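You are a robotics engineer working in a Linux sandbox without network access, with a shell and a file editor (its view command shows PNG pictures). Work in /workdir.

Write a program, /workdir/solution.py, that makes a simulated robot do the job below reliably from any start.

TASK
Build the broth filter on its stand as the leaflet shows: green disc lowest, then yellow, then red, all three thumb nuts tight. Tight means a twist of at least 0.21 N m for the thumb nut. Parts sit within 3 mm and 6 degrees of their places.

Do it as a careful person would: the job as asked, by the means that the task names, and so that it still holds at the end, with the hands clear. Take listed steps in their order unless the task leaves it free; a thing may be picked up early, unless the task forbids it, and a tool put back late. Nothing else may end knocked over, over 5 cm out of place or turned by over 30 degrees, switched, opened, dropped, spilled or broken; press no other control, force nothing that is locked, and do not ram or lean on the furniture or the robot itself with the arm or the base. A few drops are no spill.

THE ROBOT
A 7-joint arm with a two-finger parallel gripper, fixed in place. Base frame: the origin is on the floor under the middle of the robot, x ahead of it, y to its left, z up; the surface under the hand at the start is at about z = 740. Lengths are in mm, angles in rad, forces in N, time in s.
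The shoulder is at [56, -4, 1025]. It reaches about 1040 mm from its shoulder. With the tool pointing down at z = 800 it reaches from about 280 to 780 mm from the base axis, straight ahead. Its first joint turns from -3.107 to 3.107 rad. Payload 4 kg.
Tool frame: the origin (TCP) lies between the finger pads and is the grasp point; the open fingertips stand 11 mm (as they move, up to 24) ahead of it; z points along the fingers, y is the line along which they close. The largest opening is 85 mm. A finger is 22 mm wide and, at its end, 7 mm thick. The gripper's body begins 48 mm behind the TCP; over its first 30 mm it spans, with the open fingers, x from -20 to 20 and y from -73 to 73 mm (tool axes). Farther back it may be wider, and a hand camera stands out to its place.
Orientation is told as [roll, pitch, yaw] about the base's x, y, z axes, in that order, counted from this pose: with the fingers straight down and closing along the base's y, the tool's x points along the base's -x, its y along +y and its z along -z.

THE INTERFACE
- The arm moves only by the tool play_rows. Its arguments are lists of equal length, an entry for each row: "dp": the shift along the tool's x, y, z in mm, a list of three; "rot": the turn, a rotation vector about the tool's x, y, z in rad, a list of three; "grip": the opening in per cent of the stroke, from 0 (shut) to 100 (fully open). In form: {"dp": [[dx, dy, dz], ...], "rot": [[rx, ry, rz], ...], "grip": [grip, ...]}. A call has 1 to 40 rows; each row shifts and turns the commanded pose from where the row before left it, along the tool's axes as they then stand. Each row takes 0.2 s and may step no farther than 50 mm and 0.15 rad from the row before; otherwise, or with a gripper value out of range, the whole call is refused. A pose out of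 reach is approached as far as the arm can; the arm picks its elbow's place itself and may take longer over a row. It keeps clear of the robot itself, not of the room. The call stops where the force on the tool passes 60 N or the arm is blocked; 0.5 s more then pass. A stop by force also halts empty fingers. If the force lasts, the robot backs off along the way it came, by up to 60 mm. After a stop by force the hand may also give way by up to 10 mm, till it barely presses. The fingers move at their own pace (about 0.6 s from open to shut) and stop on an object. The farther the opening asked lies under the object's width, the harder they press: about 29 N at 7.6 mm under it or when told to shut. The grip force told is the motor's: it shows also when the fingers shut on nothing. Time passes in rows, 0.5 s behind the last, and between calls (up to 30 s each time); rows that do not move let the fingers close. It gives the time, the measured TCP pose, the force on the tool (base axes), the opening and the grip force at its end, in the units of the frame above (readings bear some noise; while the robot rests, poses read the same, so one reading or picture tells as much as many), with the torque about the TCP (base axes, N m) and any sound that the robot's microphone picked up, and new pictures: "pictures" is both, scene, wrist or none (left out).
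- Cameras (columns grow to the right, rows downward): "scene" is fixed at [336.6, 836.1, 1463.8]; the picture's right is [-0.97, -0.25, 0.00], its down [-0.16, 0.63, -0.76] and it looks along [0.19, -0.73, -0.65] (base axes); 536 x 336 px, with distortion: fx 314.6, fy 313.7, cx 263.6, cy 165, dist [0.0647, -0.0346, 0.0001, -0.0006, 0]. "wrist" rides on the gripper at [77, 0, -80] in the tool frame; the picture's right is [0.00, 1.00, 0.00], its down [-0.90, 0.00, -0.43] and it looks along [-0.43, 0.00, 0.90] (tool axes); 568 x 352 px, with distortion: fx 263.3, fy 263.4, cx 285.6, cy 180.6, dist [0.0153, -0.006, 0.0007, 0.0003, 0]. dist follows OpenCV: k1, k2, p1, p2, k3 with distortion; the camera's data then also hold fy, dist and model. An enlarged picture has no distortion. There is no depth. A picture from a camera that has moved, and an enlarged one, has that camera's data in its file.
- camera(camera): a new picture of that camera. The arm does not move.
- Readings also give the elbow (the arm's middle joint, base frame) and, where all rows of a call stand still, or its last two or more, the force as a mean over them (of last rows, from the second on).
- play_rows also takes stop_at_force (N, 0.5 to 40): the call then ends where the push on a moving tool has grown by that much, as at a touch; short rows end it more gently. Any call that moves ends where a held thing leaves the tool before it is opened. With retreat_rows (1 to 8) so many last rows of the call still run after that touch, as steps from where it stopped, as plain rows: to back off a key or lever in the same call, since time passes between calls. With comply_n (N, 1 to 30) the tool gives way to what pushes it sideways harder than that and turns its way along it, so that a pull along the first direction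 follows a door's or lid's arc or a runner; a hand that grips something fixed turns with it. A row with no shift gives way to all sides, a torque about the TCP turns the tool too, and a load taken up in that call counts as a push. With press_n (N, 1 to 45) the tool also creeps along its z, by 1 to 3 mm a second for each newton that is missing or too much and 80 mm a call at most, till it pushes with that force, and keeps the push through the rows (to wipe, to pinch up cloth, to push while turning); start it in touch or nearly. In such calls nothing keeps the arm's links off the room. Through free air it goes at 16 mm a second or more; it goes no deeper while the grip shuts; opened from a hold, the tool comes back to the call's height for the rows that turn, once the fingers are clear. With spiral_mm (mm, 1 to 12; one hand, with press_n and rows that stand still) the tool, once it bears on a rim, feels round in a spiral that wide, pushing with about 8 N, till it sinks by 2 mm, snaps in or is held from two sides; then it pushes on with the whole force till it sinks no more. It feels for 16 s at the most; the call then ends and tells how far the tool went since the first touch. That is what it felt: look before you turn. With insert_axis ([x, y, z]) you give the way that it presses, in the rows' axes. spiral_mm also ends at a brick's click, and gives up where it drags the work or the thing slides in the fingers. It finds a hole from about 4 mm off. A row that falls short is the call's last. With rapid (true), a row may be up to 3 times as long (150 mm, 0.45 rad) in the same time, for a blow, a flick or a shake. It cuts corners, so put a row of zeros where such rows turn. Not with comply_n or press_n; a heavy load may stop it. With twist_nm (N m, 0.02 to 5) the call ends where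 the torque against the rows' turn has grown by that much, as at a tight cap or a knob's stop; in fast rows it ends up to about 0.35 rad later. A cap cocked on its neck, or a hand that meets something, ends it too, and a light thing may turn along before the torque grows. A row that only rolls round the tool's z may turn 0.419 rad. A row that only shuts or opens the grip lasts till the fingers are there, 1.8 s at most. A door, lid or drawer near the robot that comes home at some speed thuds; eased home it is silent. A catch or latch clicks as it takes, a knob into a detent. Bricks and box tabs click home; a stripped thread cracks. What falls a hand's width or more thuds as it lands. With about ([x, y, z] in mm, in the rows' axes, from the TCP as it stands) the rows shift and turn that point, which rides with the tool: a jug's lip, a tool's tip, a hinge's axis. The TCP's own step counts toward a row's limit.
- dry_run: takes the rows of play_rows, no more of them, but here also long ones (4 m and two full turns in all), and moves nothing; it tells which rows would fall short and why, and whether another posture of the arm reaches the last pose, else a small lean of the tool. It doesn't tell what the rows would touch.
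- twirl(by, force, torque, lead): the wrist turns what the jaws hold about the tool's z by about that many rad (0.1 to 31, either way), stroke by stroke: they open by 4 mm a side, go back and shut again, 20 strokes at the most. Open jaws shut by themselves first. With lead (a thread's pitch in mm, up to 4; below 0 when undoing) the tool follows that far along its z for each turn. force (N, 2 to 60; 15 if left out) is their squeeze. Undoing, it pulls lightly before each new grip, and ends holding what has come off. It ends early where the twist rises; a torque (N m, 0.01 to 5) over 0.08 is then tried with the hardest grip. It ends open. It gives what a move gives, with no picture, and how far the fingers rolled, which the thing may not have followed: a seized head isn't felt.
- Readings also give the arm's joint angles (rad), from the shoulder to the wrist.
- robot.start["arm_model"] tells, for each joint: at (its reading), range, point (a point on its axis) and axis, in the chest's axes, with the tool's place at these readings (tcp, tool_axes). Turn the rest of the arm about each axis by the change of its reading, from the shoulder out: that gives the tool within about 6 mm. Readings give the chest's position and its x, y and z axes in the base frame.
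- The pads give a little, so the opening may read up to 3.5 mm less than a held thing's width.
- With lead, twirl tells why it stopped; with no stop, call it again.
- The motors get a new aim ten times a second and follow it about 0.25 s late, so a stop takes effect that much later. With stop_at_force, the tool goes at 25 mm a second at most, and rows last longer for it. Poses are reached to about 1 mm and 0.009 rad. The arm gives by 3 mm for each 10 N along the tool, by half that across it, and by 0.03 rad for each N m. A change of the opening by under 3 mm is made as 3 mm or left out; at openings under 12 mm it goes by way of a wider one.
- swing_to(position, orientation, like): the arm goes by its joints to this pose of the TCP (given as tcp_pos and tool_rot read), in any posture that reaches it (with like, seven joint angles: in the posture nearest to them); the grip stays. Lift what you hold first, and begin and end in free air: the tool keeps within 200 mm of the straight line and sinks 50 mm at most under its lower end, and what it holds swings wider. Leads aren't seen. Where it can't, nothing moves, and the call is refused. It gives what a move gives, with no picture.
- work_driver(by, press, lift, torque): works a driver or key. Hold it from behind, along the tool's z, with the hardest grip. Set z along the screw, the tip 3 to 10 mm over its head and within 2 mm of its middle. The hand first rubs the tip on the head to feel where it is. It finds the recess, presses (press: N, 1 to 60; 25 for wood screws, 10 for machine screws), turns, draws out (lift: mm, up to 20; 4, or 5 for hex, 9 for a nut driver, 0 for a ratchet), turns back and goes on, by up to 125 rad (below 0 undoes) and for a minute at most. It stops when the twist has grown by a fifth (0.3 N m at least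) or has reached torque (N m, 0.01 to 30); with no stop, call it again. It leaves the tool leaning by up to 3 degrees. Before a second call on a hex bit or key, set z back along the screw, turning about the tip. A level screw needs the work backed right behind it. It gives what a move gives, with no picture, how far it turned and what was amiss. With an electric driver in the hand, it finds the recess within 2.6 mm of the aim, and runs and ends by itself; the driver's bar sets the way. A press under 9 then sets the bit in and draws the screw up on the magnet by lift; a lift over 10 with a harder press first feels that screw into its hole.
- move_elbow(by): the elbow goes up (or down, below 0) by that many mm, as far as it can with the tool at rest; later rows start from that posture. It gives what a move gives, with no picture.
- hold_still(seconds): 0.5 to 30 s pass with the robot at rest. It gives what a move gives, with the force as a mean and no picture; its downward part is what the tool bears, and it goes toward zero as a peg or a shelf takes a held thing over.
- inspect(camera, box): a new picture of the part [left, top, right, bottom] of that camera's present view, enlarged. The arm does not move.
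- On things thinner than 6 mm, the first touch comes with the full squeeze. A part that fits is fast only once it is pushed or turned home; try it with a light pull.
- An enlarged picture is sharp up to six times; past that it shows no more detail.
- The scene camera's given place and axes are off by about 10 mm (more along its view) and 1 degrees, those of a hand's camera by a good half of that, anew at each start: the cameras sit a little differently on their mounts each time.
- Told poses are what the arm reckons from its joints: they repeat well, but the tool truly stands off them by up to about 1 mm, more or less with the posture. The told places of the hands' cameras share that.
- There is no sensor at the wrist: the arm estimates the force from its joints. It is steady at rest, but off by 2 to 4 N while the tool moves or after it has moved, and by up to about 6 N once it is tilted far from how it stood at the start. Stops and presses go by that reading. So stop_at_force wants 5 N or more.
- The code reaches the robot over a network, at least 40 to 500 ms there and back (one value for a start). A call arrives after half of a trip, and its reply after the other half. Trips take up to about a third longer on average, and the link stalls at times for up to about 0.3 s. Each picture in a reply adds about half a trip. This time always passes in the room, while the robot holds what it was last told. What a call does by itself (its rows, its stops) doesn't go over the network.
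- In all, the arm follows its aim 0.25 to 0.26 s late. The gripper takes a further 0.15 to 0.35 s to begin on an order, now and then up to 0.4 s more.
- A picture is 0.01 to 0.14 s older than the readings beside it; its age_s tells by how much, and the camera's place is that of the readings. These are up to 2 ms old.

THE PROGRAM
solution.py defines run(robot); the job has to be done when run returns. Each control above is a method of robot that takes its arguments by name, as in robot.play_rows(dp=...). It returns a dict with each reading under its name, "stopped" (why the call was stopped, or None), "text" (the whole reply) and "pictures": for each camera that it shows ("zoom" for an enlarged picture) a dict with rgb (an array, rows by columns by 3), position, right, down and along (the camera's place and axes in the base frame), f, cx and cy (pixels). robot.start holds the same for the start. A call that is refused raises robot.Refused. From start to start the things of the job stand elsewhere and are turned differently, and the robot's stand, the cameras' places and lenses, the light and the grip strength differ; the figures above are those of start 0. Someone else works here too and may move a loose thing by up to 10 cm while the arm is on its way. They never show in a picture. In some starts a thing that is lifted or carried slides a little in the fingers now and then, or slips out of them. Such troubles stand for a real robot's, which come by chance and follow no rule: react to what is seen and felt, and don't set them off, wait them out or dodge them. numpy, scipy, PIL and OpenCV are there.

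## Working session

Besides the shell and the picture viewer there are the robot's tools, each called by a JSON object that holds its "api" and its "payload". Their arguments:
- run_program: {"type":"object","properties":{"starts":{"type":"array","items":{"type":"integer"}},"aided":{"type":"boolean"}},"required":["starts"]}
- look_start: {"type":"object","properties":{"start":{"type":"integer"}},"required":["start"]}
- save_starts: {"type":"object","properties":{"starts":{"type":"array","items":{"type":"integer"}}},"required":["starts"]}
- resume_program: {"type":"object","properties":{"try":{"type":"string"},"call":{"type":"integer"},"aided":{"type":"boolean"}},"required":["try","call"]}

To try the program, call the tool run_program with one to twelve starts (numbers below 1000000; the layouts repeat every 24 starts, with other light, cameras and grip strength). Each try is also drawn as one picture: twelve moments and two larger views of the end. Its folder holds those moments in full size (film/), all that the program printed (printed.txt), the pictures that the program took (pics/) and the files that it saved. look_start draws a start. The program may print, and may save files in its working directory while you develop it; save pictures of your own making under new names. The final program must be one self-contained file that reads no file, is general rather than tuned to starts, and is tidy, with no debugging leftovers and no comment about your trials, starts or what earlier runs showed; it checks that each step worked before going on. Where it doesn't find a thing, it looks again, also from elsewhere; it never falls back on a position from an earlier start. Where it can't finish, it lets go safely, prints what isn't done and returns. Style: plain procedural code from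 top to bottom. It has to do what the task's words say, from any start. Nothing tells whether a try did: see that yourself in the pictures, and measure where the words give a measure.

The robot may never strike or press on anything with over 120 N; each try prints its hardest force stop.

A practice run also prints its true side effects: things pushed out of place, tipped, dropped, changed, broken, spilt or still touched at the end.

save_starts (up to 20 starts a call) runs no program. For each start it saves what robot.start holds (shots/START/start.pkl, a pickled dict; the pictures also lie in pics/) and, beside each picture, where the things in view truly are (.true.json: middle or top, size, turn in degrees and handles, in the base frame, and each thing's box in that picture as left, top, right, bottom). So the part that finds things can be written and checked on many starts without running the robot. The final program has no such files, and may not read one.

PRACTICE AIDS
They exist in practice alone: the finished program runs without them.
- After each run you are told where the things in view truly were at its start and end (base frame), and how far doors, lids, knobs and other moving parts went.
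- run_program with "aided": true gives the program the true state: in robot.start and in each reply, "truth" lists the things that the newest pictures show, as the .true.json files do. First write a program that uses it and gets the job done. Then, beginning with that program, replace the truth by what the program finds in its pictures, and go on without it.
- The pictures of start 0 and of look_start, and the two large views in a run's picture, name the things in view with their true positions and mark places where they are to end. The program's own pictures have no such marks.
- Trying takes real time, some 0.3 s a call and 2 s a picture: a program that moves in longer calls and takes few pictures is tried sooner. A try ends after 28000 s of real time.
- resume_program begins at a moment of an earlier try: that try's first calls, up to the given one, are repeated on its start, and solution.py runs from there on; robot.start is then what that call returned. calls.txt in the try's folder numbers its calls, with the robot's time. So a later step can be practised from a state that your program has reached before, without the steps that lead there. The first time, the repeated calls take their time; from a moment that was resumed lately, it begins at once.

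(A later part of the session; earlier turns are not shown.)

```bash
cd /workdir && cat src/a_head.py src/b_parts.py src/c_arm.py
```

```text
"""Builds the broth filter on its stand, in the order of the leaflet.

Lengths are in mm, angles in rad, forces in N. A pose is a 4 x 4 matrix in the base frame.
A part's own frame lies in the middle of its underside, with z up along its axis.
"""
from collections import Counter
from itertools import product
from types import SimpleNamespace as Record

import cv2
import numpy as np
from scipy.optimize import least_squares
from scipy.spatial import ConvexHull, cKDTree
from scipy.spatial.transform import Rotation

X, Y, Z = np.eye(3)
TABLE = 740.0
ROD_CIRCLE, ROD_TOP, PLATE_TOP, RECESS_FLOOR = 76.0, 268.0, 24.0, 18.0
BLOCK, BLOCK_TOP = (164.0, 124.0), 12.0
RODS = [ROD_CIRCLE * np.array([np.cos(a), np.sin(a), 0.0]) for a in np.radians([0, 120, 240])]
STROKE = 85.0

# All that the program knows at the moment: the arm's readings, the things, what is held.
now = Record()


class Trouble(Exception):
    """A step did not work out."""


class NoWay(Trouble):
    """The arm cannot get to a pose."""


# ---------------------------------------------------------------- poses

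def unit(v):
    return v / np.maximum(np.linalg.norm(v, axis=-1, keepdims=True), 1e-9)


def shift(v):
    pose = np.eye(4)
    pose[:3, 3] = v
    return pose


def turn(rotvec):
    pose = np.eye(4)
    pose[:3, :3] = cv2.Rodrigues(np.asarray(rotvec, float))[0]
    return pose


def turn_between(a, b):
    """The rotation vector, in the axes of pose a, that turns it into pose b."""
    return Rotation.from_matrix(a[:3, :3].T @ b[:3, :3]).as_rotvec()


def apply(pose, points):
    return np.asarray(points, float) @ pose[:3, :3].T + pose[:3, 3]


def inverse(pose):
    return np.linalg.inv(pose)


def heading_of(pose):
    return np.arctan2(pose[1, 0], pose[0, 0])


def tilt_of(pose):
    return np.arccos(np.clip(pose[2, 2], -1, 1))


def apart(a, b):
    """The level distance between two poses."""
    return np.linalg.norm(a[:2, 3] - b[:2, 3])


def is_near(a, b, within):
    """Whether two poses agree within so many mm, and in their turn within as many hundredths of a rad."""
    return max(np.linalg.norm(a[:3, 3] - b[:3, 3]), 100 * np.linalg.norm(turn_between(a, b))) < within


def hand_axes(heading, pitch=0.0):
    """Fingers down and the camera's side toward heading; a pitch over 0 raises that side."""
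    return turn(Z * heading) @ turn(X * np.pi) @ turn(Y * pitch)


def between(a, b, shares):
    """Poses on the straight way from a to b."""
    move, rotvec = b[:3, 3] - a[:3, 3], turn_between(a, b)
    return [shift(move * s) @ a @ turn(rotvec * s) for s in shares]


def circle(radius, height, count):
    a = np.arange(count) * 2 * np.pi / count
    return np.stack([radius * np.cos(a), radius * np.sin(a), np.full(count, float(height))], 1)


# ---------------------------------------------------------------- the parts' shapes

def turned(outline, rims, flanks=(), at=(0, 0, 0)):
    """A turned body: its (radius, height) outline, the rims and the flanks that show as edges."""
    section = np.zeros((1200, 240), np.uint8)
    cv2.fillPoly(section, [np.round(4 * np.array(outline) + [0, 8]).astype(np.int32)], 1)
    section = cv2.erode(section, np.ones((5, 5), np.uint8))
    return Record(outline=np.array(outline, float), rims=rims, flanks=flanks, section=section,
                  at=np.array(at, float))


def tube(inner, outer, low, high):
    return [(inner, low), (outer, low), (outer, high), (inner, high)]


def ears(low, high):
    rims = [(11.5, high - 0.3), (11.5, low + 0.3), (6.2, high), (4.4, high - 1.6)]
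    return [turned(tube(4.6, 11.5, low, high - 0.4), rims, at=rod) for rod in RODS]


def shape(bodies, lines=(), filling=()):
    """A part made of turned bodies, with its straight edges and a cloud of surface points."""
    cloud = [np.reshape(filling, (-1, 3))]
    for body in bodies:
        for a, b in zip(body.outline, np.roll(body.outline, -1, 0)):
            for radius, height in np.linspace(a, b, int(np.linalg.norm(b - a) / 9) + 1, endpoint=False):
                if radius > 0.8 * body.outline[:, 0].max():
                    cloud.append(body.at + circle(radius, height, max(6, int(radius * 0.8))))
    cloud = np.vstack(cloud)
    return Record(bodies=bodies, lines=lines, cloud=cloud, height=cloud[:, 2].max(),
                  radius=np.linalg.norm(cloud[:, :2], axis=1).max())


def sides(corners, height):
    return list(zip(corners + Z * height, np.roll(corners, -1, 0) + Z * height))


def arms(height):
    return [rod * share + Z * height for rod in RODS for share in (0.55, 0.65, 0.75)]


PLATE_CORNERS = np.array([[-65.0, -90, 0], [95, -90, 0], [95, 90, 0], [-65, 90, 0]])
BLOCK_CORNERS = np.array([[-1, -1, 0], [1, -1, 0], [1, 1, 0], [-1, 1, 0]]) * [*BLOCK, 0] / 2
DISC = shape([turned([(0, 10.5), (32, 10.5), (32, 0), (35, 0), (36, 1.3), (36, 24.7), (35, 26), (32, 26),
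                      (32, 14), (0, 14)], [(36, 24.7), (32, 26), (36, 1.3)], [(36, 3, 23)])])
SHAPES = {
    "green": DISC, "yellow": DISC, "red": DISC,
    "sleeve": shape([turned(tube(4.8, 9, 0.4, 84.6), [(9, 84.5), (5.2, 85), (4.4, 84.2), (9, 0.5)],
                            [(9, 3, 82)])]),
    "beaker": shape([turned([(0, 0), (32, 0), (32, 82), (30, 82), (30, 2), (0, 2)],
                            [(32, 81.7), (30.8, 81.7), (32, 0.7)], [(32, 5, 78)])]),
    "ring": shape([turned([(38.5, 0), (41.5, 0), (41.5, 18), (38.5, 18), (36.6, 16), (36.6, 10.5),
                           (32, 10.5), (32, 7.5), (36.6, 7.5), (36.6, 2)],
                          [(41.5, 17.8), (41.5, 0.2), (32, 10.3), (32, 7.7)], [(41.5, 2, 16)])]),
    "washer": shape([turned(tube(4.8, 11, 0.4, 7.6), [(11, 7.5), (11, 0.5), (5.3, 8), (4.45, 7.2)],
                            [(11, 2, 6)])]),
    "nut": shape([turned([(4.5, 0), (8, 0), (8, 5), (13.7, 5), (13.7, 16), (4.5, 16)],
                         [(13.6, 15.7), (13.6, 5.2), (5.1, 16), (4, 15), (8, 0.3)], [(13.9, 6, 15)])]),
    "funnel": shape([turned([(5.8, 0), (36, 0), (36, 25), (35, 26), (32, 26), (32, 11), (5.8, 4)],
                            [(36, 25), (31.8, 25.8), (5.8, 4), (36, 0.5)])] + ears(0, 11),
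                    filling=arms(10)),
    "hopper": shape([turned([(32, 0), (36, 0), (36, 30), (43, 58), (40, 58), (32, 30)],
                            [(43, 57.8), (40, 58), (36, 0.7)])] + ears(11, 22), filling=arms(21)),
    "stand": shape([turned(tube(0, 4, PLATE_TOP, ROD_TOP), [(3, ROD_TOP), (4, ROD_TOP - 1.6)],
                           [(4, 60, ROD_TOP - 3)], at=rod) for rod in RODS]
                   + [turned(tube(33.5, 36, RECESS_FLOOR, PLATE_TOP - 2), [(33.5, PLATE_TOP - 2)])],
                   lines=sides(PLATE_CORNERS, 0) + sides(PLATE_CORNERS, PLATE_TOP),
                   filling=[(x, y, PLATE_TOP) for x in np.linspace(-65, 95, 15) for y in np.linspace(-90, 90, 17)]),
    "block": shape([], lines=sides(BLOCK_CORNERS, BLOCK_TOP),
                   filling=[(x, y, BLOCK_TOP) for x in np.linspace(-0.5, 0.5, 24) * BLOCK[0]
                            for y in np.linspace(-0.5, 0.5, 18) * BLOCK[1]]),
    "peg": shape([turned(tube(0, 4, 0, 24), [])]),
    "rods": shape([turned(tube(0, 4, ROD_TOP - 90, ROD_TOP), [(3, ROD_TOP), (4, ROD_TOP - 19)],
                          [(4, ROD_TOP - 18, ROD_TOP - 2), (4, ROD_TOP - 80, ROD_TOP - 20)], at=rod) for rod in RODS]),
}
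SYMMETRIC = ("green", "yellow", "red", "ring", "washer", "sleeve")
EARED = ("funnel", "hopper")
NEEDED = {"stand": 1, "sleeve": 3, "beaker": 1, "funnel": 1, "ring": 4, "green": 1, "yellow": 1, "red": 1,
          "hopper": 1, "washer": 3, "nut": 3}


def loose(kind, pose, **more):
    """A thing that lies about. One that is built in also has a seat, which is its pose in the stand's frame."""
    return Record(kind=kind, pose=pose, seat=None, tried=[], **more)


def things_of(kind):
    return [thing for thing in now.things if thing.kind == kind]


def forget(thing):
    """Drops a thing from the known ones and notes where to look for it."""
    now.things = [other for other in now.things if other is not thing]
    now.last_seen[thing.kind] = thing.pose[:3, 3] * [1, 1, 0] + Z * TABLE

# ---------------------------------------------------------------- the arm

def note(reply):
    """Keeps the readings of a reply. The aim is the pose that the motors were last told."""
    now.pose = shift(reply["tcp_pos"])
    now.pose[:3, :3] = Rotation.from_euler("xyz", reply["tool_rot"]).as_matrix() @ np.diag([-1.0, 1, -1])
    now.aim = now.pose
    now.force = np.array(reply["contact_force"])
    now.twist = float(np.array(reply["wrist_torque"]) @ now.pose[:3, 2])
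    now.gap = reply["finger_gap"]
    now.joints = np.array(reply["joint angles"])
    return reply


def learn_arm(start):
    """Takes the lengths of the arm's links from its model."""
    model = start["arm_model"]
    point = np.array(model["point"]) + start["chest position"]
    now.shoulder = np.array([point[0, 0], point[0, 1], point[1, 2]])
    now.upper, now.fore = np.linalg.norm(point[3] - point[1]), np.linalg.norm(point[5] - point[3])
    now.wrist = np.linalg.norm(np.array(model["tcp"]) + start["chest position"] - point[5])


def posture(pose, nearest=315):
    """The joint angles for a tool pose with the elbow up, or None where it is too near a limit or the robot's body."""
    wrist = pose[:3, 3] - now.wrist * pose[:3, 2] - now.shoulder
    span = np.linalg.norm(wrist)
    cosine = (span ** 2 - now.upper ** 2 - now.fore ** 2) / (2 * now.upper * now.fore)
    if not np.cos(2.42) < cosine < np.cos(0.3) or np.hypot(pose[0, 3], pose[1, 3]) < nearest:
        return None
    q1, q4 = np.arctan2(wrist[1], wrist[0]), np.arccos(cosine)
    q2 = np.arccos(wrist[2] / span) - np.arctan2(now.fore * np.sin(q4), now.upper + now.fore * cosine)
    m = (turn(Z * q1) @ turn(Y * (q2 + q4))).T @ pose @ turn(Z * np.pi)
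    q5, q6, q7 = -np.arctan2(m[1, 2], m[0, 2]), np.arccos(m[2, 2]), -np.arctan2(m[2, 1], -m[2, 0])
    if q2 < -0.3 or abs(q1) > 1.9 or abs(q5) > 1.7 or not 0.35 < q6 < 1.98 or abs(q7) > 2.8:
        return None
    return np.array([q1, q2, 0, q4, q5, q6, q7])


def arm_at(q):
    """The elbow's place and the tool's pose for joint angles."""
    elbow = (shift(now.shoulder) @ turn(Z * q[0]) @ turn(Y * q[1]) @ shift(Z * now.upper) @ turn(-Z * q[2]))
    tool = (elbow @ turn(Y * q[3]) @ shift(Z * now.fore) @ turn(-Z * q[4]) @ turn(Y * q[5])
            @ turn(-Z * (q[6] + np.pi)) @ shift(Z * now.wrist))
    return elbow[:3, 3], tool


def tip_reach(gap):
    """How far the fingertips stand ahead of the TCP at an opening."""
    return np.sqrt(57.2 ** 2 - (gap / 2 - 5.2) ** 2) - 32.9


def mirrored(boxes):
    return np.array(boxes + [((a[0], -b[1], a[2]), (b[0], -a[1], b[2])) for a, b in boxes], float)


def finger_outline(gap):
    """What the camera sees of the fingers, as boxes in the tool frame: (low corner, high corner)."""
    tip, half = tip_reach(gap), gap / 2
    return mirrored([((-11, half, tip - 40), (11, half + 7, tip)), ((-9, half, tip - 40), (9, half + 12.5, tip - 6)),
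                     ((-18, half, tip - 60), (18, half + 30, tip - 40))])


def finger_boxes(gap):
    """The room that the fingers take, whose backs widen like wedges."""
    tip, half = tip_reach(gap), gap / 2
    return mirrored([((-11, half, tip - 40), (11, half + 7, tip))]
                    + [((-9, half, tip - 40), (9, half + back, tip - up)) for up, back in ((6, 15), (15, 20), (27, 26))]
                    + [((-18, max(half - 12, 0), tip - 60), (18, half + 30, tip - 40)),
                       ((-18, 0, -105), (18, 60 + 13 * gap / STROKE, tip - 60))])


# The palm, the camera on its bracket, the housing behind it and the plug box on the far side.
HAND_BOXES = np.array([((-22, -40, -100), (22, 40, -48)), ((37, -14, -130), (98, 14, -81)),
                       ((35, -47, -168), (82, 47, -135)), ((-54, -19, -125), (-30, 19, -84))], float)


def hand_corners(gap):
    boxes = np.vstack([finger_boxes(gap), HAND_BOXES])
    corners = [np.stack([boxes[:, i, 0], boxes[:, j, 1], boxes[:, k, 2]], 1)
               for i in (0, 1) for j in (0, 1) for k in (0, 1)]
    return np.vstack(corners + [circle(46, -now.wrist, 8)])


def obstacles(leaving_out=()):
    """Surface points of all known things that stand still."""
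    clouds = [apply(t.pose, SHAPES[t.kind].cloud) for t in now.things
              if t is not now.held and not any(t is other for other in leaving_out)]
    return np.vstack(clouds + [np.zeros(3)])


def segment_distance(points, a, b):
    share = np.clip((points - a) @ (b - a) / ((b - a) @ (b - a)), 0, 1)
    return np.linalg.norm(points - a - share[:, None] * (b - a), axis=1).min()


def clearance(pose, gap, points, q=None, load=None):
    """How near the hand, its load (points in the tool frame) and the arm come to points."""
    local = apply(inverse(pose), points)
    room = min(60, segment_distance(local, -Z * 110, -Z * 250) - 39,
               segment_distance(local, -Z * 260, -Z * now.wrist) - 48)
    near = local[np.linalg.norm(local + Z * 40, axis=1) < 220]
    boxes = np.vstack([finger_boxes(gap), HAND_BOXES])
    if load is not None:
        boxes = np.vstack([boxes, [(load.min(0), load.max(0))]])
    if len(near):
        outside = np.maximum(boxes[:, 0] - near[:, None], near[:, None] - boxes[:, 1])
        room = min(room, np.sqrt((np.maximum(outside, 0) ** 2).sum(2).min()))
    if q is not None:
        elbow = arm_at(q)[0]
        room = min(room, segment_distance(points, elbow, apply(pose, -Z * now.wrist)) - 65,
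                   segment_distance(points, now.shoulder, elbow) - 70)
    return room


def overhang(pose, gap):
    """How far the hand stands out over the area that the things span, toward walls and leaflet."""
    corners = apply(pose, hand_corners(gap))[:, :2]
    return max(0.0, (corners @ now.area[:, :2].T + now.area[:, 2]).max())


def play(poses, gaps=None, **options):
    """Runs the tool through poses, with an opening for each. Returns why it was stopped, or None."""
    gaps = [now.opening] * len(poses) if gaps is None else gaps
    for first in range(0, len(poses), 40):
        path, now.opening = [now.aim] + poses[first:first + 40], gaps[first:first + 40][-1]
        steps = list(zip(path, path[1:]))
        reply = note(now.robot.play_rows(
            dp=[(a[:3, :3].T @ (b[:3, 3] - a[:3, 3])).round(4).tolist() for a, b in steps],
            rot=[turn_between(a, b).round(6).tolist() for a, b in steps],
            grip=[100 * gap / STROKE for gap in gaps[first:first + 40]], **options))
        if now.held is not None:
            check_hold()
        if reply["stopped"]:
            return reply["stopped"]
        if "out of reach" not in reply["text"]:
            lag = np.linalg.norm(now.pose[:3, 3] - path[-1][:3, 3])
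            now.aim = between(path[-1], now.pose, [0.3 / max(1.2, lag)])[0] if lag < 12 else now.pose
    return None


def paced(way, step):
    """Rows along a list of poses, at most step apart and eased in and out."""
    lengths = [max(np.linalg.norm(b[:3, 3] - a[:3, 3]) / step, np.linalg.norm(turn_between(a, b)) / 0.13, 1e-6)
               for a, b in zip(way, way[1:])]
    marks = np.r_[0, np.cumsum(lengths)]
    count = int(np.ceil(marks[-1])) + (1 if marks[-1] > 1 else 0)
    speeds = np.ones(count)
    speeds[[0, -1]] = 0.5
    rows = []
    for mark in np.cumsum(speeds) / speeds.sum() * marks[-1]:
        i = min(np.searchsorted(marks, mark), len(lengths)) - 1
        rows += between(way[i], way[i + 1], [(mark - marks[i]) / lengths[i]])
    return rows


def move(pose, step=30.0, **options):
    """Goes straight to a pose. Returns why it was stopped, or None."""
    return play(paced([now.aim, pose], step), **options)


def feel_to(pose, force, step=5.0):
    """Goes gently to a pose. Tells whether it met something: the force reading is rough, so a touch has to repeat."""
    touch = None
    for _ in range(5):
        stopped = move(pose, step, stop_at_force=force)
        if not stopped:
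            return False
        if "force" not in stopped or (touch is not None and is_near(now.pose, touch, 1.3)):
            break
        touch = now.pose
    return True


def set_gap(gap):
    play([now.aim], [float(np.clip(gap, 0, STROKE))])


def raised(pose, height):
    """The pose lifted to a height, and drawn toward the robot as far as its reach asks."""
    inward = unit((now.shoulder - pose[:3, 3]) * [1, 1, 0])
    for pull in (0, 20, -20, 40, -40, 70, -70, 100, 140, 180, 230):
        lifted = shift(Z * max(0, height - pose[2, 3]) + inward * pull) @ pose
        if posture(lifted) is not None:
            return lifted
    return None


def rise(by, step=30.0):
    """Goes up by so much, or by as much of it as the arm can."""
    for share in (1, 0.8, 0.6, 0.4):
        pose = raised(now.aim, now.aim[2, 3] + by * share)
        if pose is not None:
            return move(pose, step)
    return move(shift(Z * by / 2) @ now.aim, step)


def straight_way(a, b):
    return between(a, b, np.linspace(0, 1, int(np.linalg.norm(b[:3, 3] - a[:3, 3]) / 9) + 2))


def joint_way(a, b):
    """Poses between two reachable ones, as the joints turn evenly."""
    qa, qb = posture(a), posture(b)
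    count = int(np.abs(qb - qa).max() / 0.05 + np.linalg.norm(b[:3, 3] - a[:3, 3]) / 9) + 2
    return [arm_at(q)[1] for q in np.linspace(qa, qb, count)]


def load_points():
    return None if now.held is None else apply(now.in_hand, SHAPES[now.held.kind].cloud)


def spare_room(legs, gap, points, load, least):
    """By how much a way of three legs (up, across, down) stays farther from the things than it has to."""
    start, goal = legs[0][0], legs[2][-1]
    near = [min(28.0, clearance(pose, gap, points, posture(pose), load)) - 3 for pose in (start, goal)]
    allowed = max(overhang(start, gap), overhang(goal, gap), 60) + 10
    spare = np.inf
    for number, leg in enumerate(legs):
        i = 0
        while i < len(leg) and spare > least:
            pose = leg[i]
            room = clearance(pose, gap, points, posture(pose), load)
            if room < min(near + [9]):
                return -np.inf
            wanted = (near[0], min(28, near[0] + apart(pose, start) / 5, near[1] + apart(pose, goal) / 5), near[1])[number]
            spare = min(spare, room - wanted, (allowed - overhang(pose, gap)) / 4,
                        pose[2, 3] - min(start[2, 3], goal[2, 3], TABLE + 170) + 12)
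            i += max(1, int(room / 14))
    return spare


def way_to(goal):
    """The lowest way to a pose that keeps clear of the things."""
    start, points, load = now.aim, obstacles(), load_points()
    gap = max(now.gap, now.opening)
    best = (-25, None)
    lowest = max(min(start[2, 3], goal[2, 3]), TABLE + 190 if apart(start, goal) > 70 else 0)
    for height in np.arange(lowest, max(start[2, 3], goal[2, 3], 1170) + 40, 40):
        for pulls in ((0, 0), (0, 90), (90, 0), (90, 90)):
            a, b = (raised(shift(unit((now.shoulder - p[:3, 3]) * [1, 1, 0]) * pull) @ p, height)
                    for p, pull in zip((start, goal), pulls))
            if a is None or b is None:
                continue
            legs = [straight_way(start, a), joint_way(a, b), straight_way(b, goal)]
            spare = spare_room(legs, gap, points, load, best[0])
            if spare > best[0]:
                best = (spare, legs[0] + legs[1] + legs[2])
            if spare >= 0:
                return best[1]
    if best[1] is None:
        raise NoWay("there is no clear way for the arm")
    return best[1]


def travel(goal):
    """Goes to a pose round or over the things. Where there is most room, a strayed elbow is put back up."""
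    way, stopped = way_to(goal), None
    if abs(now.joints[2]) > 0.4:
        points, load = obstacles(), load_points()
        room = [clearance(pose, now.gap, points, None, load) for pose in way[::4]]
        if max(room) > 45:
            i = 4 * int(np.argmax(room))
            stopped = (i and play(paced(way[:i + 1], 42.0))) or swing(way[i])
            way = [now.aim] + way[min(i + 1, len(way) - 1):]
    stopped = stopped or play(paced(way, 42.0))
    if not stopped and not is_near(now.pose, goal, 8):
        stopped = swing(goal)
    if stopped:
        raise Trouble(f"the arm was stopped on its way ({stopped})")
    if not is_near(now.pose, goal, 15):
        raise NoWay("the arm fell short")
    lag = np.linalg.norm(now.pose[:3, 3] - now.aim[:3, 3])
    now.aim = between(now.pose, now.aim, [0.7 / max(0.7, lag)])[0]


def visits(poses):
    """Goes to one pose after the other, and passes over those that the arm cannot get to."""
    for pose in poses:
        try:
            travel(pose)
        except NoWay:
            continue
        yield pose


def swing(pose):
    """Goes to a pose by the joints, with the elbow up, if that way is clear. Returns why it was stopped, or None."""
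    goal, points, load = posture(pose), obstacles(), load_points()
    if goal is None or any(clearance(arm_at(q)[1], now.gap, points, q, load) < 20 for q in np.linspace(now.joints, goal, 30)):
        return None
    angles = Rotation.from_matrix(pose[:3, :3] @ np.diag([-1.0, 1, -1])).as_euler("xyz")
    try:
        reply = note(now.robot.swing_to(position=pose[:3, 3].tolist(), orientation=angles.tolist(),
                                        like=posture(pose).tolist()))
    except now.robot.Refused:
        return None
    if is_near(now.pose, pose, 2.5):
        now.aim = pose
    return reply["stopped"]
```

```bash
cd /workdir && cat src/d_see.py
```

```text
# ---------------------------------------------------------------- pictures and edge fitting

CAMERA = shift([77, 0, -80]) @ turn(-Y * 0.4423) @ turn(Z * np.pi / 2)


def covers():
    """The parts that may hide others: the held one and those that are built in."""
    return [(t.kind, now.pose @ now.in_hand if t is now.held else t.pose) for t in now.things
            if t is now.held or t.seat is not None]


def view_of(picture):
    """An undistorted picture with its camera's data."""
    focal = np.array([picture["f"], picture.get("fy", picture["f"])])
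    centre = np.array([picture["cx"], picture["cy"]]) - 0.5
    rgb = np.asarray(picture["rgb"])
    if picture.get("dist") is not None:
        lens = np.array([[focal[0], 0, centre[0]], [0, focal[1], centre[1]], [0, 0, 1]])
        maps = cv2.initUndistortRectifyMap(lens, np.array(picture["dist"], float), None, lens,
                                           rgb.shape[1::-1], cv2.CV_32FC1)
        rgb = cv2.remap(rgb, *maps, cv2.INTER_LINEAR, borderMode=cv2.BORDER_REPLICATE)
    told = shift(picture["position"])
    told[:3, :3] = Rotation.from_matrix(np.array([picture[k] for k in ("right", "down", "along")]).T).as_matrix()
    return Record(rgb=rgb, tone=np.log(rgb.astype(np.float32) + 20), focal=focal, centre=centre, told=told,
                  tool=now.pose, gap=now.gap, covers=covers())


def eye_of(view):
    """The true pose of a view's camera."""
    return view.told @ now.mount


def project(view, points):
    local = apply(inverse(eye_of(view)), points)
    return local[..., :2] / np.maximum(local[..., 2:], 1) * view.focal + view.centre


def sample(image, pixels):
    flat = pixels.reshape(len(pixels), -1, 2).astype(np.float32)
    values = cv2.remap(image, flat, None, cv2.INTER_LINEAR, borderMode=cv2.BORDER_REPLICATE)
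    return values.reshape(pixels.shape[:-1] + image.shape[2:])


def photo():
    return view_of(now.robot.camera(camera="wrist")["pictures"]["wrist"])


def close_up(points, margin):
    """An enlarged picture of the points, with a margin in mm around them."""
    rows, columns = now.lens.rgb.shape[:2]
    local = apply(inverse(now.pose @ CAMERA @ now.mount), points)
    local = local[local[:, 2] > 30]
    if len(local) == 0:
        return photo()
    pixels = local[:, :2] / local[:, 2:] * now.lens.focal + now.lens.centre
    low, high = pixels.min(0), pixels.max(0)
    half = np.maximum((high - low) / 2 + margin * now.lens.focal / local[:, 2].min(), [45, 28])
    box = np.r_[np.maximum((low + high) / 2 - half, 0), np.minimum((low + high) / 2 + half, [columns, rows])]
    if min(box[2:] - box[:2]) < 20:
        return photo()
    return view_of(now.robot.inspect(camera="wrist", box=[int(b) for b in box])["pictures"]["zoom"])


def in_sight(view, points):
    """Which points lie within the picture and are not behind a finger."""
    pixels = project(view, points)
    seen = np.all((pixels > 3) & (pixels < np.array(view.rgb.shape[1::-1]) - 4), axis=-1)
    to_tool = inverse(view.tool)
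    eye = apply(to_tool, eye_of(view)[:3, 3])
    rays = apply(to_tool, points) - eye + 1e-9
    for low, high in finger_outline(view.gap):
        a, b = (low - now.doubt - eye) / rays, (high + now.doubt - eye) / rays
        seen &= np.minimum(a, b).max(-1) > np.minimum(np.maximum(a, b).min(-1), 1)
    return seen


def is_hidden(points, eye, part):
    """Which points lie behind a part as seen from eye, all in the part's frame."""
    hidden = np.zeros(len(points), bool)
    rays = unit(eye - points)
    for body in part.bodies:
        (_, low), (radius, high) = body.outline.min(0), body.outline.max(0)
        middle, reach = body.at + Z * (low + high) / 2, np.hypot(radius, (high - low) / 2)
        nearest = ((middle - points) * rays).sum(1)
        close = (np.linalg.norm(points + nearest[:, None] * rays - middle, axis=1) < reach) & (nearest > -reach)
        depths = np.maximum(nearest[close, None] - reach, 0.6) + np.arange(0, 2 * reach, 1.2)
        way = points[close, None] + rays[close, None] * depths[..., None] - body.at
        column = np.minimum(4 * np.linalg.norm(way[..., :2], axis=-1), 239)
        row = np.clip(4 * way[..., 2] + 8, 0, 1199)
        hidden[close] |= body.section[np.round(row).astype(int), np.round(column).astype(int)].any(1)
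    return hidden


def edges_of(kind, pose, view):
    """Points on the edges of a part that a view shows, and the edges' directions, in the part's frame."""
    part = SHAPES[kind]
    eye = apply(inverse(pose), eye_of(view)[:3, 3])
    points, tangents = [], []
    for body in part.bodies:
        for radius, height in body.rims:
            rim = circle(radius, height, int(16 + 1.8 * radius))
            points.append(body.at + rim)
            tangents.append(unit(np.cross(Z, rim)))
        toward = (eye - body.at) * [1, 1, 0]
        for radius, low, high in body.flanks:
            cosine = radius / max(np.linalg.norm(toward), 1e-9)
            for side in (-1, 1) if cosine < 0.8 else ():
                out = radius * apply(turn(Z * side * np.arccos(cosine)), unit(toward))
                heights = np.linspace(low, high, int(2 + min(22, (high - low) / 2.5)))
                points.append(body.at + out + heights[:, None] * Z)
                tangents.append(np.tile(Z, (len(heights), 1)))
    for a, b in part.lines:
        if a[2] > 0 or np.cross(b - a, Z) @ (eye - a) > 0:
            points.append(np.linspace(a, b, 32)[1:-1])
            tangents.append(np.tile(unit(b - a), (30, 1)))
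    points, tangents = np.vstack(points), np.vstack(tangents)
    seen = in_sight(view, apply(pose, points))
    points, tangents = points[seen], tangents[seen]
    others = [(k, p) for k, p in view.covers if k != kind or np.linalg.norm(p[:3, 3] - pose[:3, 3]) > 16]
    for other, other_pose in [(kind, pose)] + others:
        into = inverse(other_pose) @ pose
        seen = ~is_hidden(apply(into, points), apply(into, eye), SHAPES[other])
        points, tangents = points[seen], tangents[seen]
    return points, tangents


def across_edges(view, points, tangents):
    """Directions across edges as a view sees them, and the size of a pixel there."""
    rays = points - eye_of(view)[:3, 3]
    return unit(np.cross(tangents, rays)), np.median(rays @ eye_of(view)[:3, 2]) / view.focal[0]


def slopes_of(view, sigma):
    """How a picture's tone changes to the right and downward, when it is blurred by about sigma pixels."""
    sigma = 1.25 ** round(np.log(max(1.0, sigma)) / np.log(1.25))
    for other, other_sigma, slopes in now.slopes:
        if other is view and other_sigma == sigma:
            return slopes
    tone = cv2.GaussianBlur(view.tone, (0, 0), sigma)
    slopes = [cv2.Sobel(tone, cv2.CV_32F, dx, 1 - dx, ksize=1) * sigma for dx in (1, 0)]
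    now.slopes = now.slopes[-4:] + [(view, sigma, slopes)]
    return slopes


def edge_matches(view, kind, pose, trials, blur):
    """For trial poses near a pose: how well each point of a part's edges lies on the picture's, and how they run."""
    points, tangents = edges_of(kind, pose, view)
    if len(points) < 12:
        return np.zeros((len(trials), 1)), np.ones((len(trials), 1, 2))
    keep = slice(None, None, len(points) // 220 + 1)
    points, tangents = points[keep], tangents[keep]
    pixel = across_edges(view, apply(pose, points), tangents @ pose[:3, :3].T)[1]
    slopes = slopes_of(view, blur / pixel)
    world = points @ trials[:, :3, :3].transpose(0, 2, 1) + trials[:, None, :3, 3]
    pixels = project(view, world)
    along = unit(project(view, world + 0.1 * tangents @ trials[:, :3, :3].transpose(0, 2, 1)) - pixels)
    du, dv = (sample(slope, pixels) for slope in slopes)
    crossing = np.sqrt(((du * along[..., 1:] - dv * along[..., :1]) ** 2).mean(-1))
    lengthwise = np.sqrt(((du * along[..., :1] + dv * along[..., 1:]) ** 2).mean(-1))
    return np.maximum(crossing - lengthwise, 0) / (crossing + 0.05), along


def edge_scores(view, kind, pose, trials, blur):
    return edge_matches(view, kind, pose, trials, blur)[0].mean(1)


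def edge_score(view, kind, pose):
    """How well a part's edges lie on a picture's: about 0.6 where it is there, and 0.2 where it is not."""
    return edge_scores(view, kind, pose, pose[None], 0.35)[0]


def certainty(view, kind, pose):
    """How well those edges of a part fit that run the way in which they fit worst: a mere line scores nothing."""
    (matches,), (along,) = edge_matches(view, kind, pose, pose[None], 0.4)
    weights = (along @ circle(1, 0, 12)[:6, :2].T) ** 8 + 1e-9
    return (matches @ weights / weights.sum(0)).min()


def best_shift(view, kind, pose, reach, axes=(X, Y)):
    """The pose, shifted along two axes by up to reach, at which a part's edges fit best; the nearer the likelier."""
    step = max(0.5, reach / 14)
    while True:
        grid = np.arange(-np.ceil(reach / step), np.ceil(reach / step) + 1) * step
        shifts = np.array([a * axes[0] + b * axes[1] for a in grid for b in grid])
        trials = np.array([shift(s) @ pose for s in shifts])
        scores = edge_scores(view, kind, pose, trials, 0.55 * step)
        pose = trials[(scores * (1 - 0.06 * np.linalg.norm(shifts, axis=1) / reach)).argmax()]
        if step <= 0.5:
            return pose
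        reach, step = 1.5 * step, max(0.5, step / 2.5)


def middle_of(kind, pose):
    return apply(pose, Z * SHAPES[kind].height / 2)


def rested(kind, poses, floor):
    """Poses raised or lowered till the part just touches a level floor."""
    poses, up = np.array(poses), np.array(poses)[..., 2, :3]
    slant = np.hypot(up[..., :1], up[..., 1:2])
    lows = [up @ body.at + (up[..., 2:] * body.outline[:, 1] - slant * body.outline[:, 0]).min(-1)
            for body in SHAPES[kind].bodies]
    poses[..., 2, 3] = floor - np.min(lows, axis=0)
    return poses


def home_in(views, kind, pose, frame, spreads, floor=None):
    """Tries poses scattered ever more closely round the best so far, along and about the axes of frame."""
    scatter = np.random.default_rng(0).normal(size=(240, 6)) * spreads
    scatter[0], half, axes = 0, Z * SHAPES[kind].height / 2, frame[:3, :3]
    while True:
        trials = np.tile(np.eye(4), (len(scatter), 1, 1))
        trials[:, :3, :3] = Rotation.from_rotvec(scatter[:, 3:] @ axes.T).as_matrix() @ pose[:3, :3]
        trials[:, :3, 3] = middle_of(kind, pose) + scatter[:, :3] @ axes.T - trials[:, :3, :3] @ half
        trials = trials if floor is None else rested(kind, trials, floor)
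        spread = scatter[:, :3].std(0).max()
        scores = np.mean([edge_scores(view, kind, pose, trials, 0.2 + 0.5 * spread) for view in views], axis=0)
        pose, scatter = trials[scores.argmax()], -0.68 * scatter
        if spread < 0.35:
            return pose, scores.max()


def edge_offsets(view, kind, pose, window):
    """For points on a part's edges: the way across, how far off the picture's edge is, and a weight."""
    points, tangents = edges_of(kind, pose, view)
    if len(points) < 12:
        return np.zeros((0, 3)), np.zeros((0, 3)), np.zeros(0), np.zeros(0)
    points, tangents = apply(pose, points), tangents @ pose[:3, :3].T
    across, pixel = across_edges(view, points, tangents)
    window = max(window, 1.5 * pixel)
    steps = np.arange(-np.ceil(4 * window / pixel) - 2, np.ceil(4 * window / pixel) + 3) * pixel / 2
    grid = (points[:, None, None] + across[:, None, None] * steps[:, None, None]
            + tangents[:, None, None] * (np.arange(-2, 3) * 1.2 * pixel)[:, None])
    profile = sample(cv2.GaussianBlur(view.tone, (0, 0), 0.9), project(view, grid)).mean(2)
    slope = np.sqrt(((profile[:, 2:] - profile[:, :-2]) ** 2).mean(-1))
    left, middle, right = slope[:, :-2], slope[:, 1:-1], slope[:, 2:]
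    peaks = np.where((middle >= left) & (middle > right), middle, 0)
    pick = (np.sqrt(peaks) * np.exp(-0.5 * (steps[2:-2] / window) ** 2)).argmax(1)
    left, middle, right, peak = (a[np.arange(len(pick)), pick] for a in (left, middle, right, peaks))
    offsets = steps[2:-2][pick] + pixel / 4 * np.clip((left - right) / np.minimum(left - 2 * middle + right, -1e-9), -1, 1)
    weights = peak ** 2 / (peak ** 2 + 0.015 ** 2) / (1 + (offsets / (0.6 * window)) ** 2) ** 2
    return points, across, offsets, weights


def fit(views, kind, pose, freedom, frame=None, mount_freedom=None):
    """Draws a part's pose onto the edges in views. Returns it and the share of its edges that fit.

    freedom tells how far it may plausibly shift along and turn about the axes of frame.
    With mount_freedom, the camera's place on the hand is corrected as well.
    """
    frame = shift(pose[:3, 3]) if frame is None else frame
    scale = np.r_[freedom, np.zeros(6) if mount_freedom is None else mount_freedom]
    total = np.zeros(12)
    for window in (1.2, 0.9, 0.6, 0.45, 0.35, 0.35):
        normal, target, shares = np.eye(12), -total, []
        for view in views:
            points, across, offsets, weights = edge_offsets(view, kind, pose, window)
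            rows = []
            for sign, axes in ((1, frame), (-1, eye_of(view))):
                way = across @ axes[:3, :3]
                rows += [sign * way, sign * np.cross(apply(inverse(axes), points), way)]
            rows = np.hstack(rows) * scale / 0.6
            normal += rows.T @ (rows * weights[:, None])
            target = target + rows.T @ (offsets / 0.6 * weights)
            shares.append(weights.mean() if len(weights) else 0.0)
        step = np.linalg.solve(normal, target)
        total += step
        step = step * scale
        pose = frame @ shift(step[:3]) @ turn(step[3:6]) @ inverse(frame) @ pose
        now.mount = now.mount @ shift(step[6:9]) @ turn(step[9:])
    return pose, float(np.mean(shares))
```

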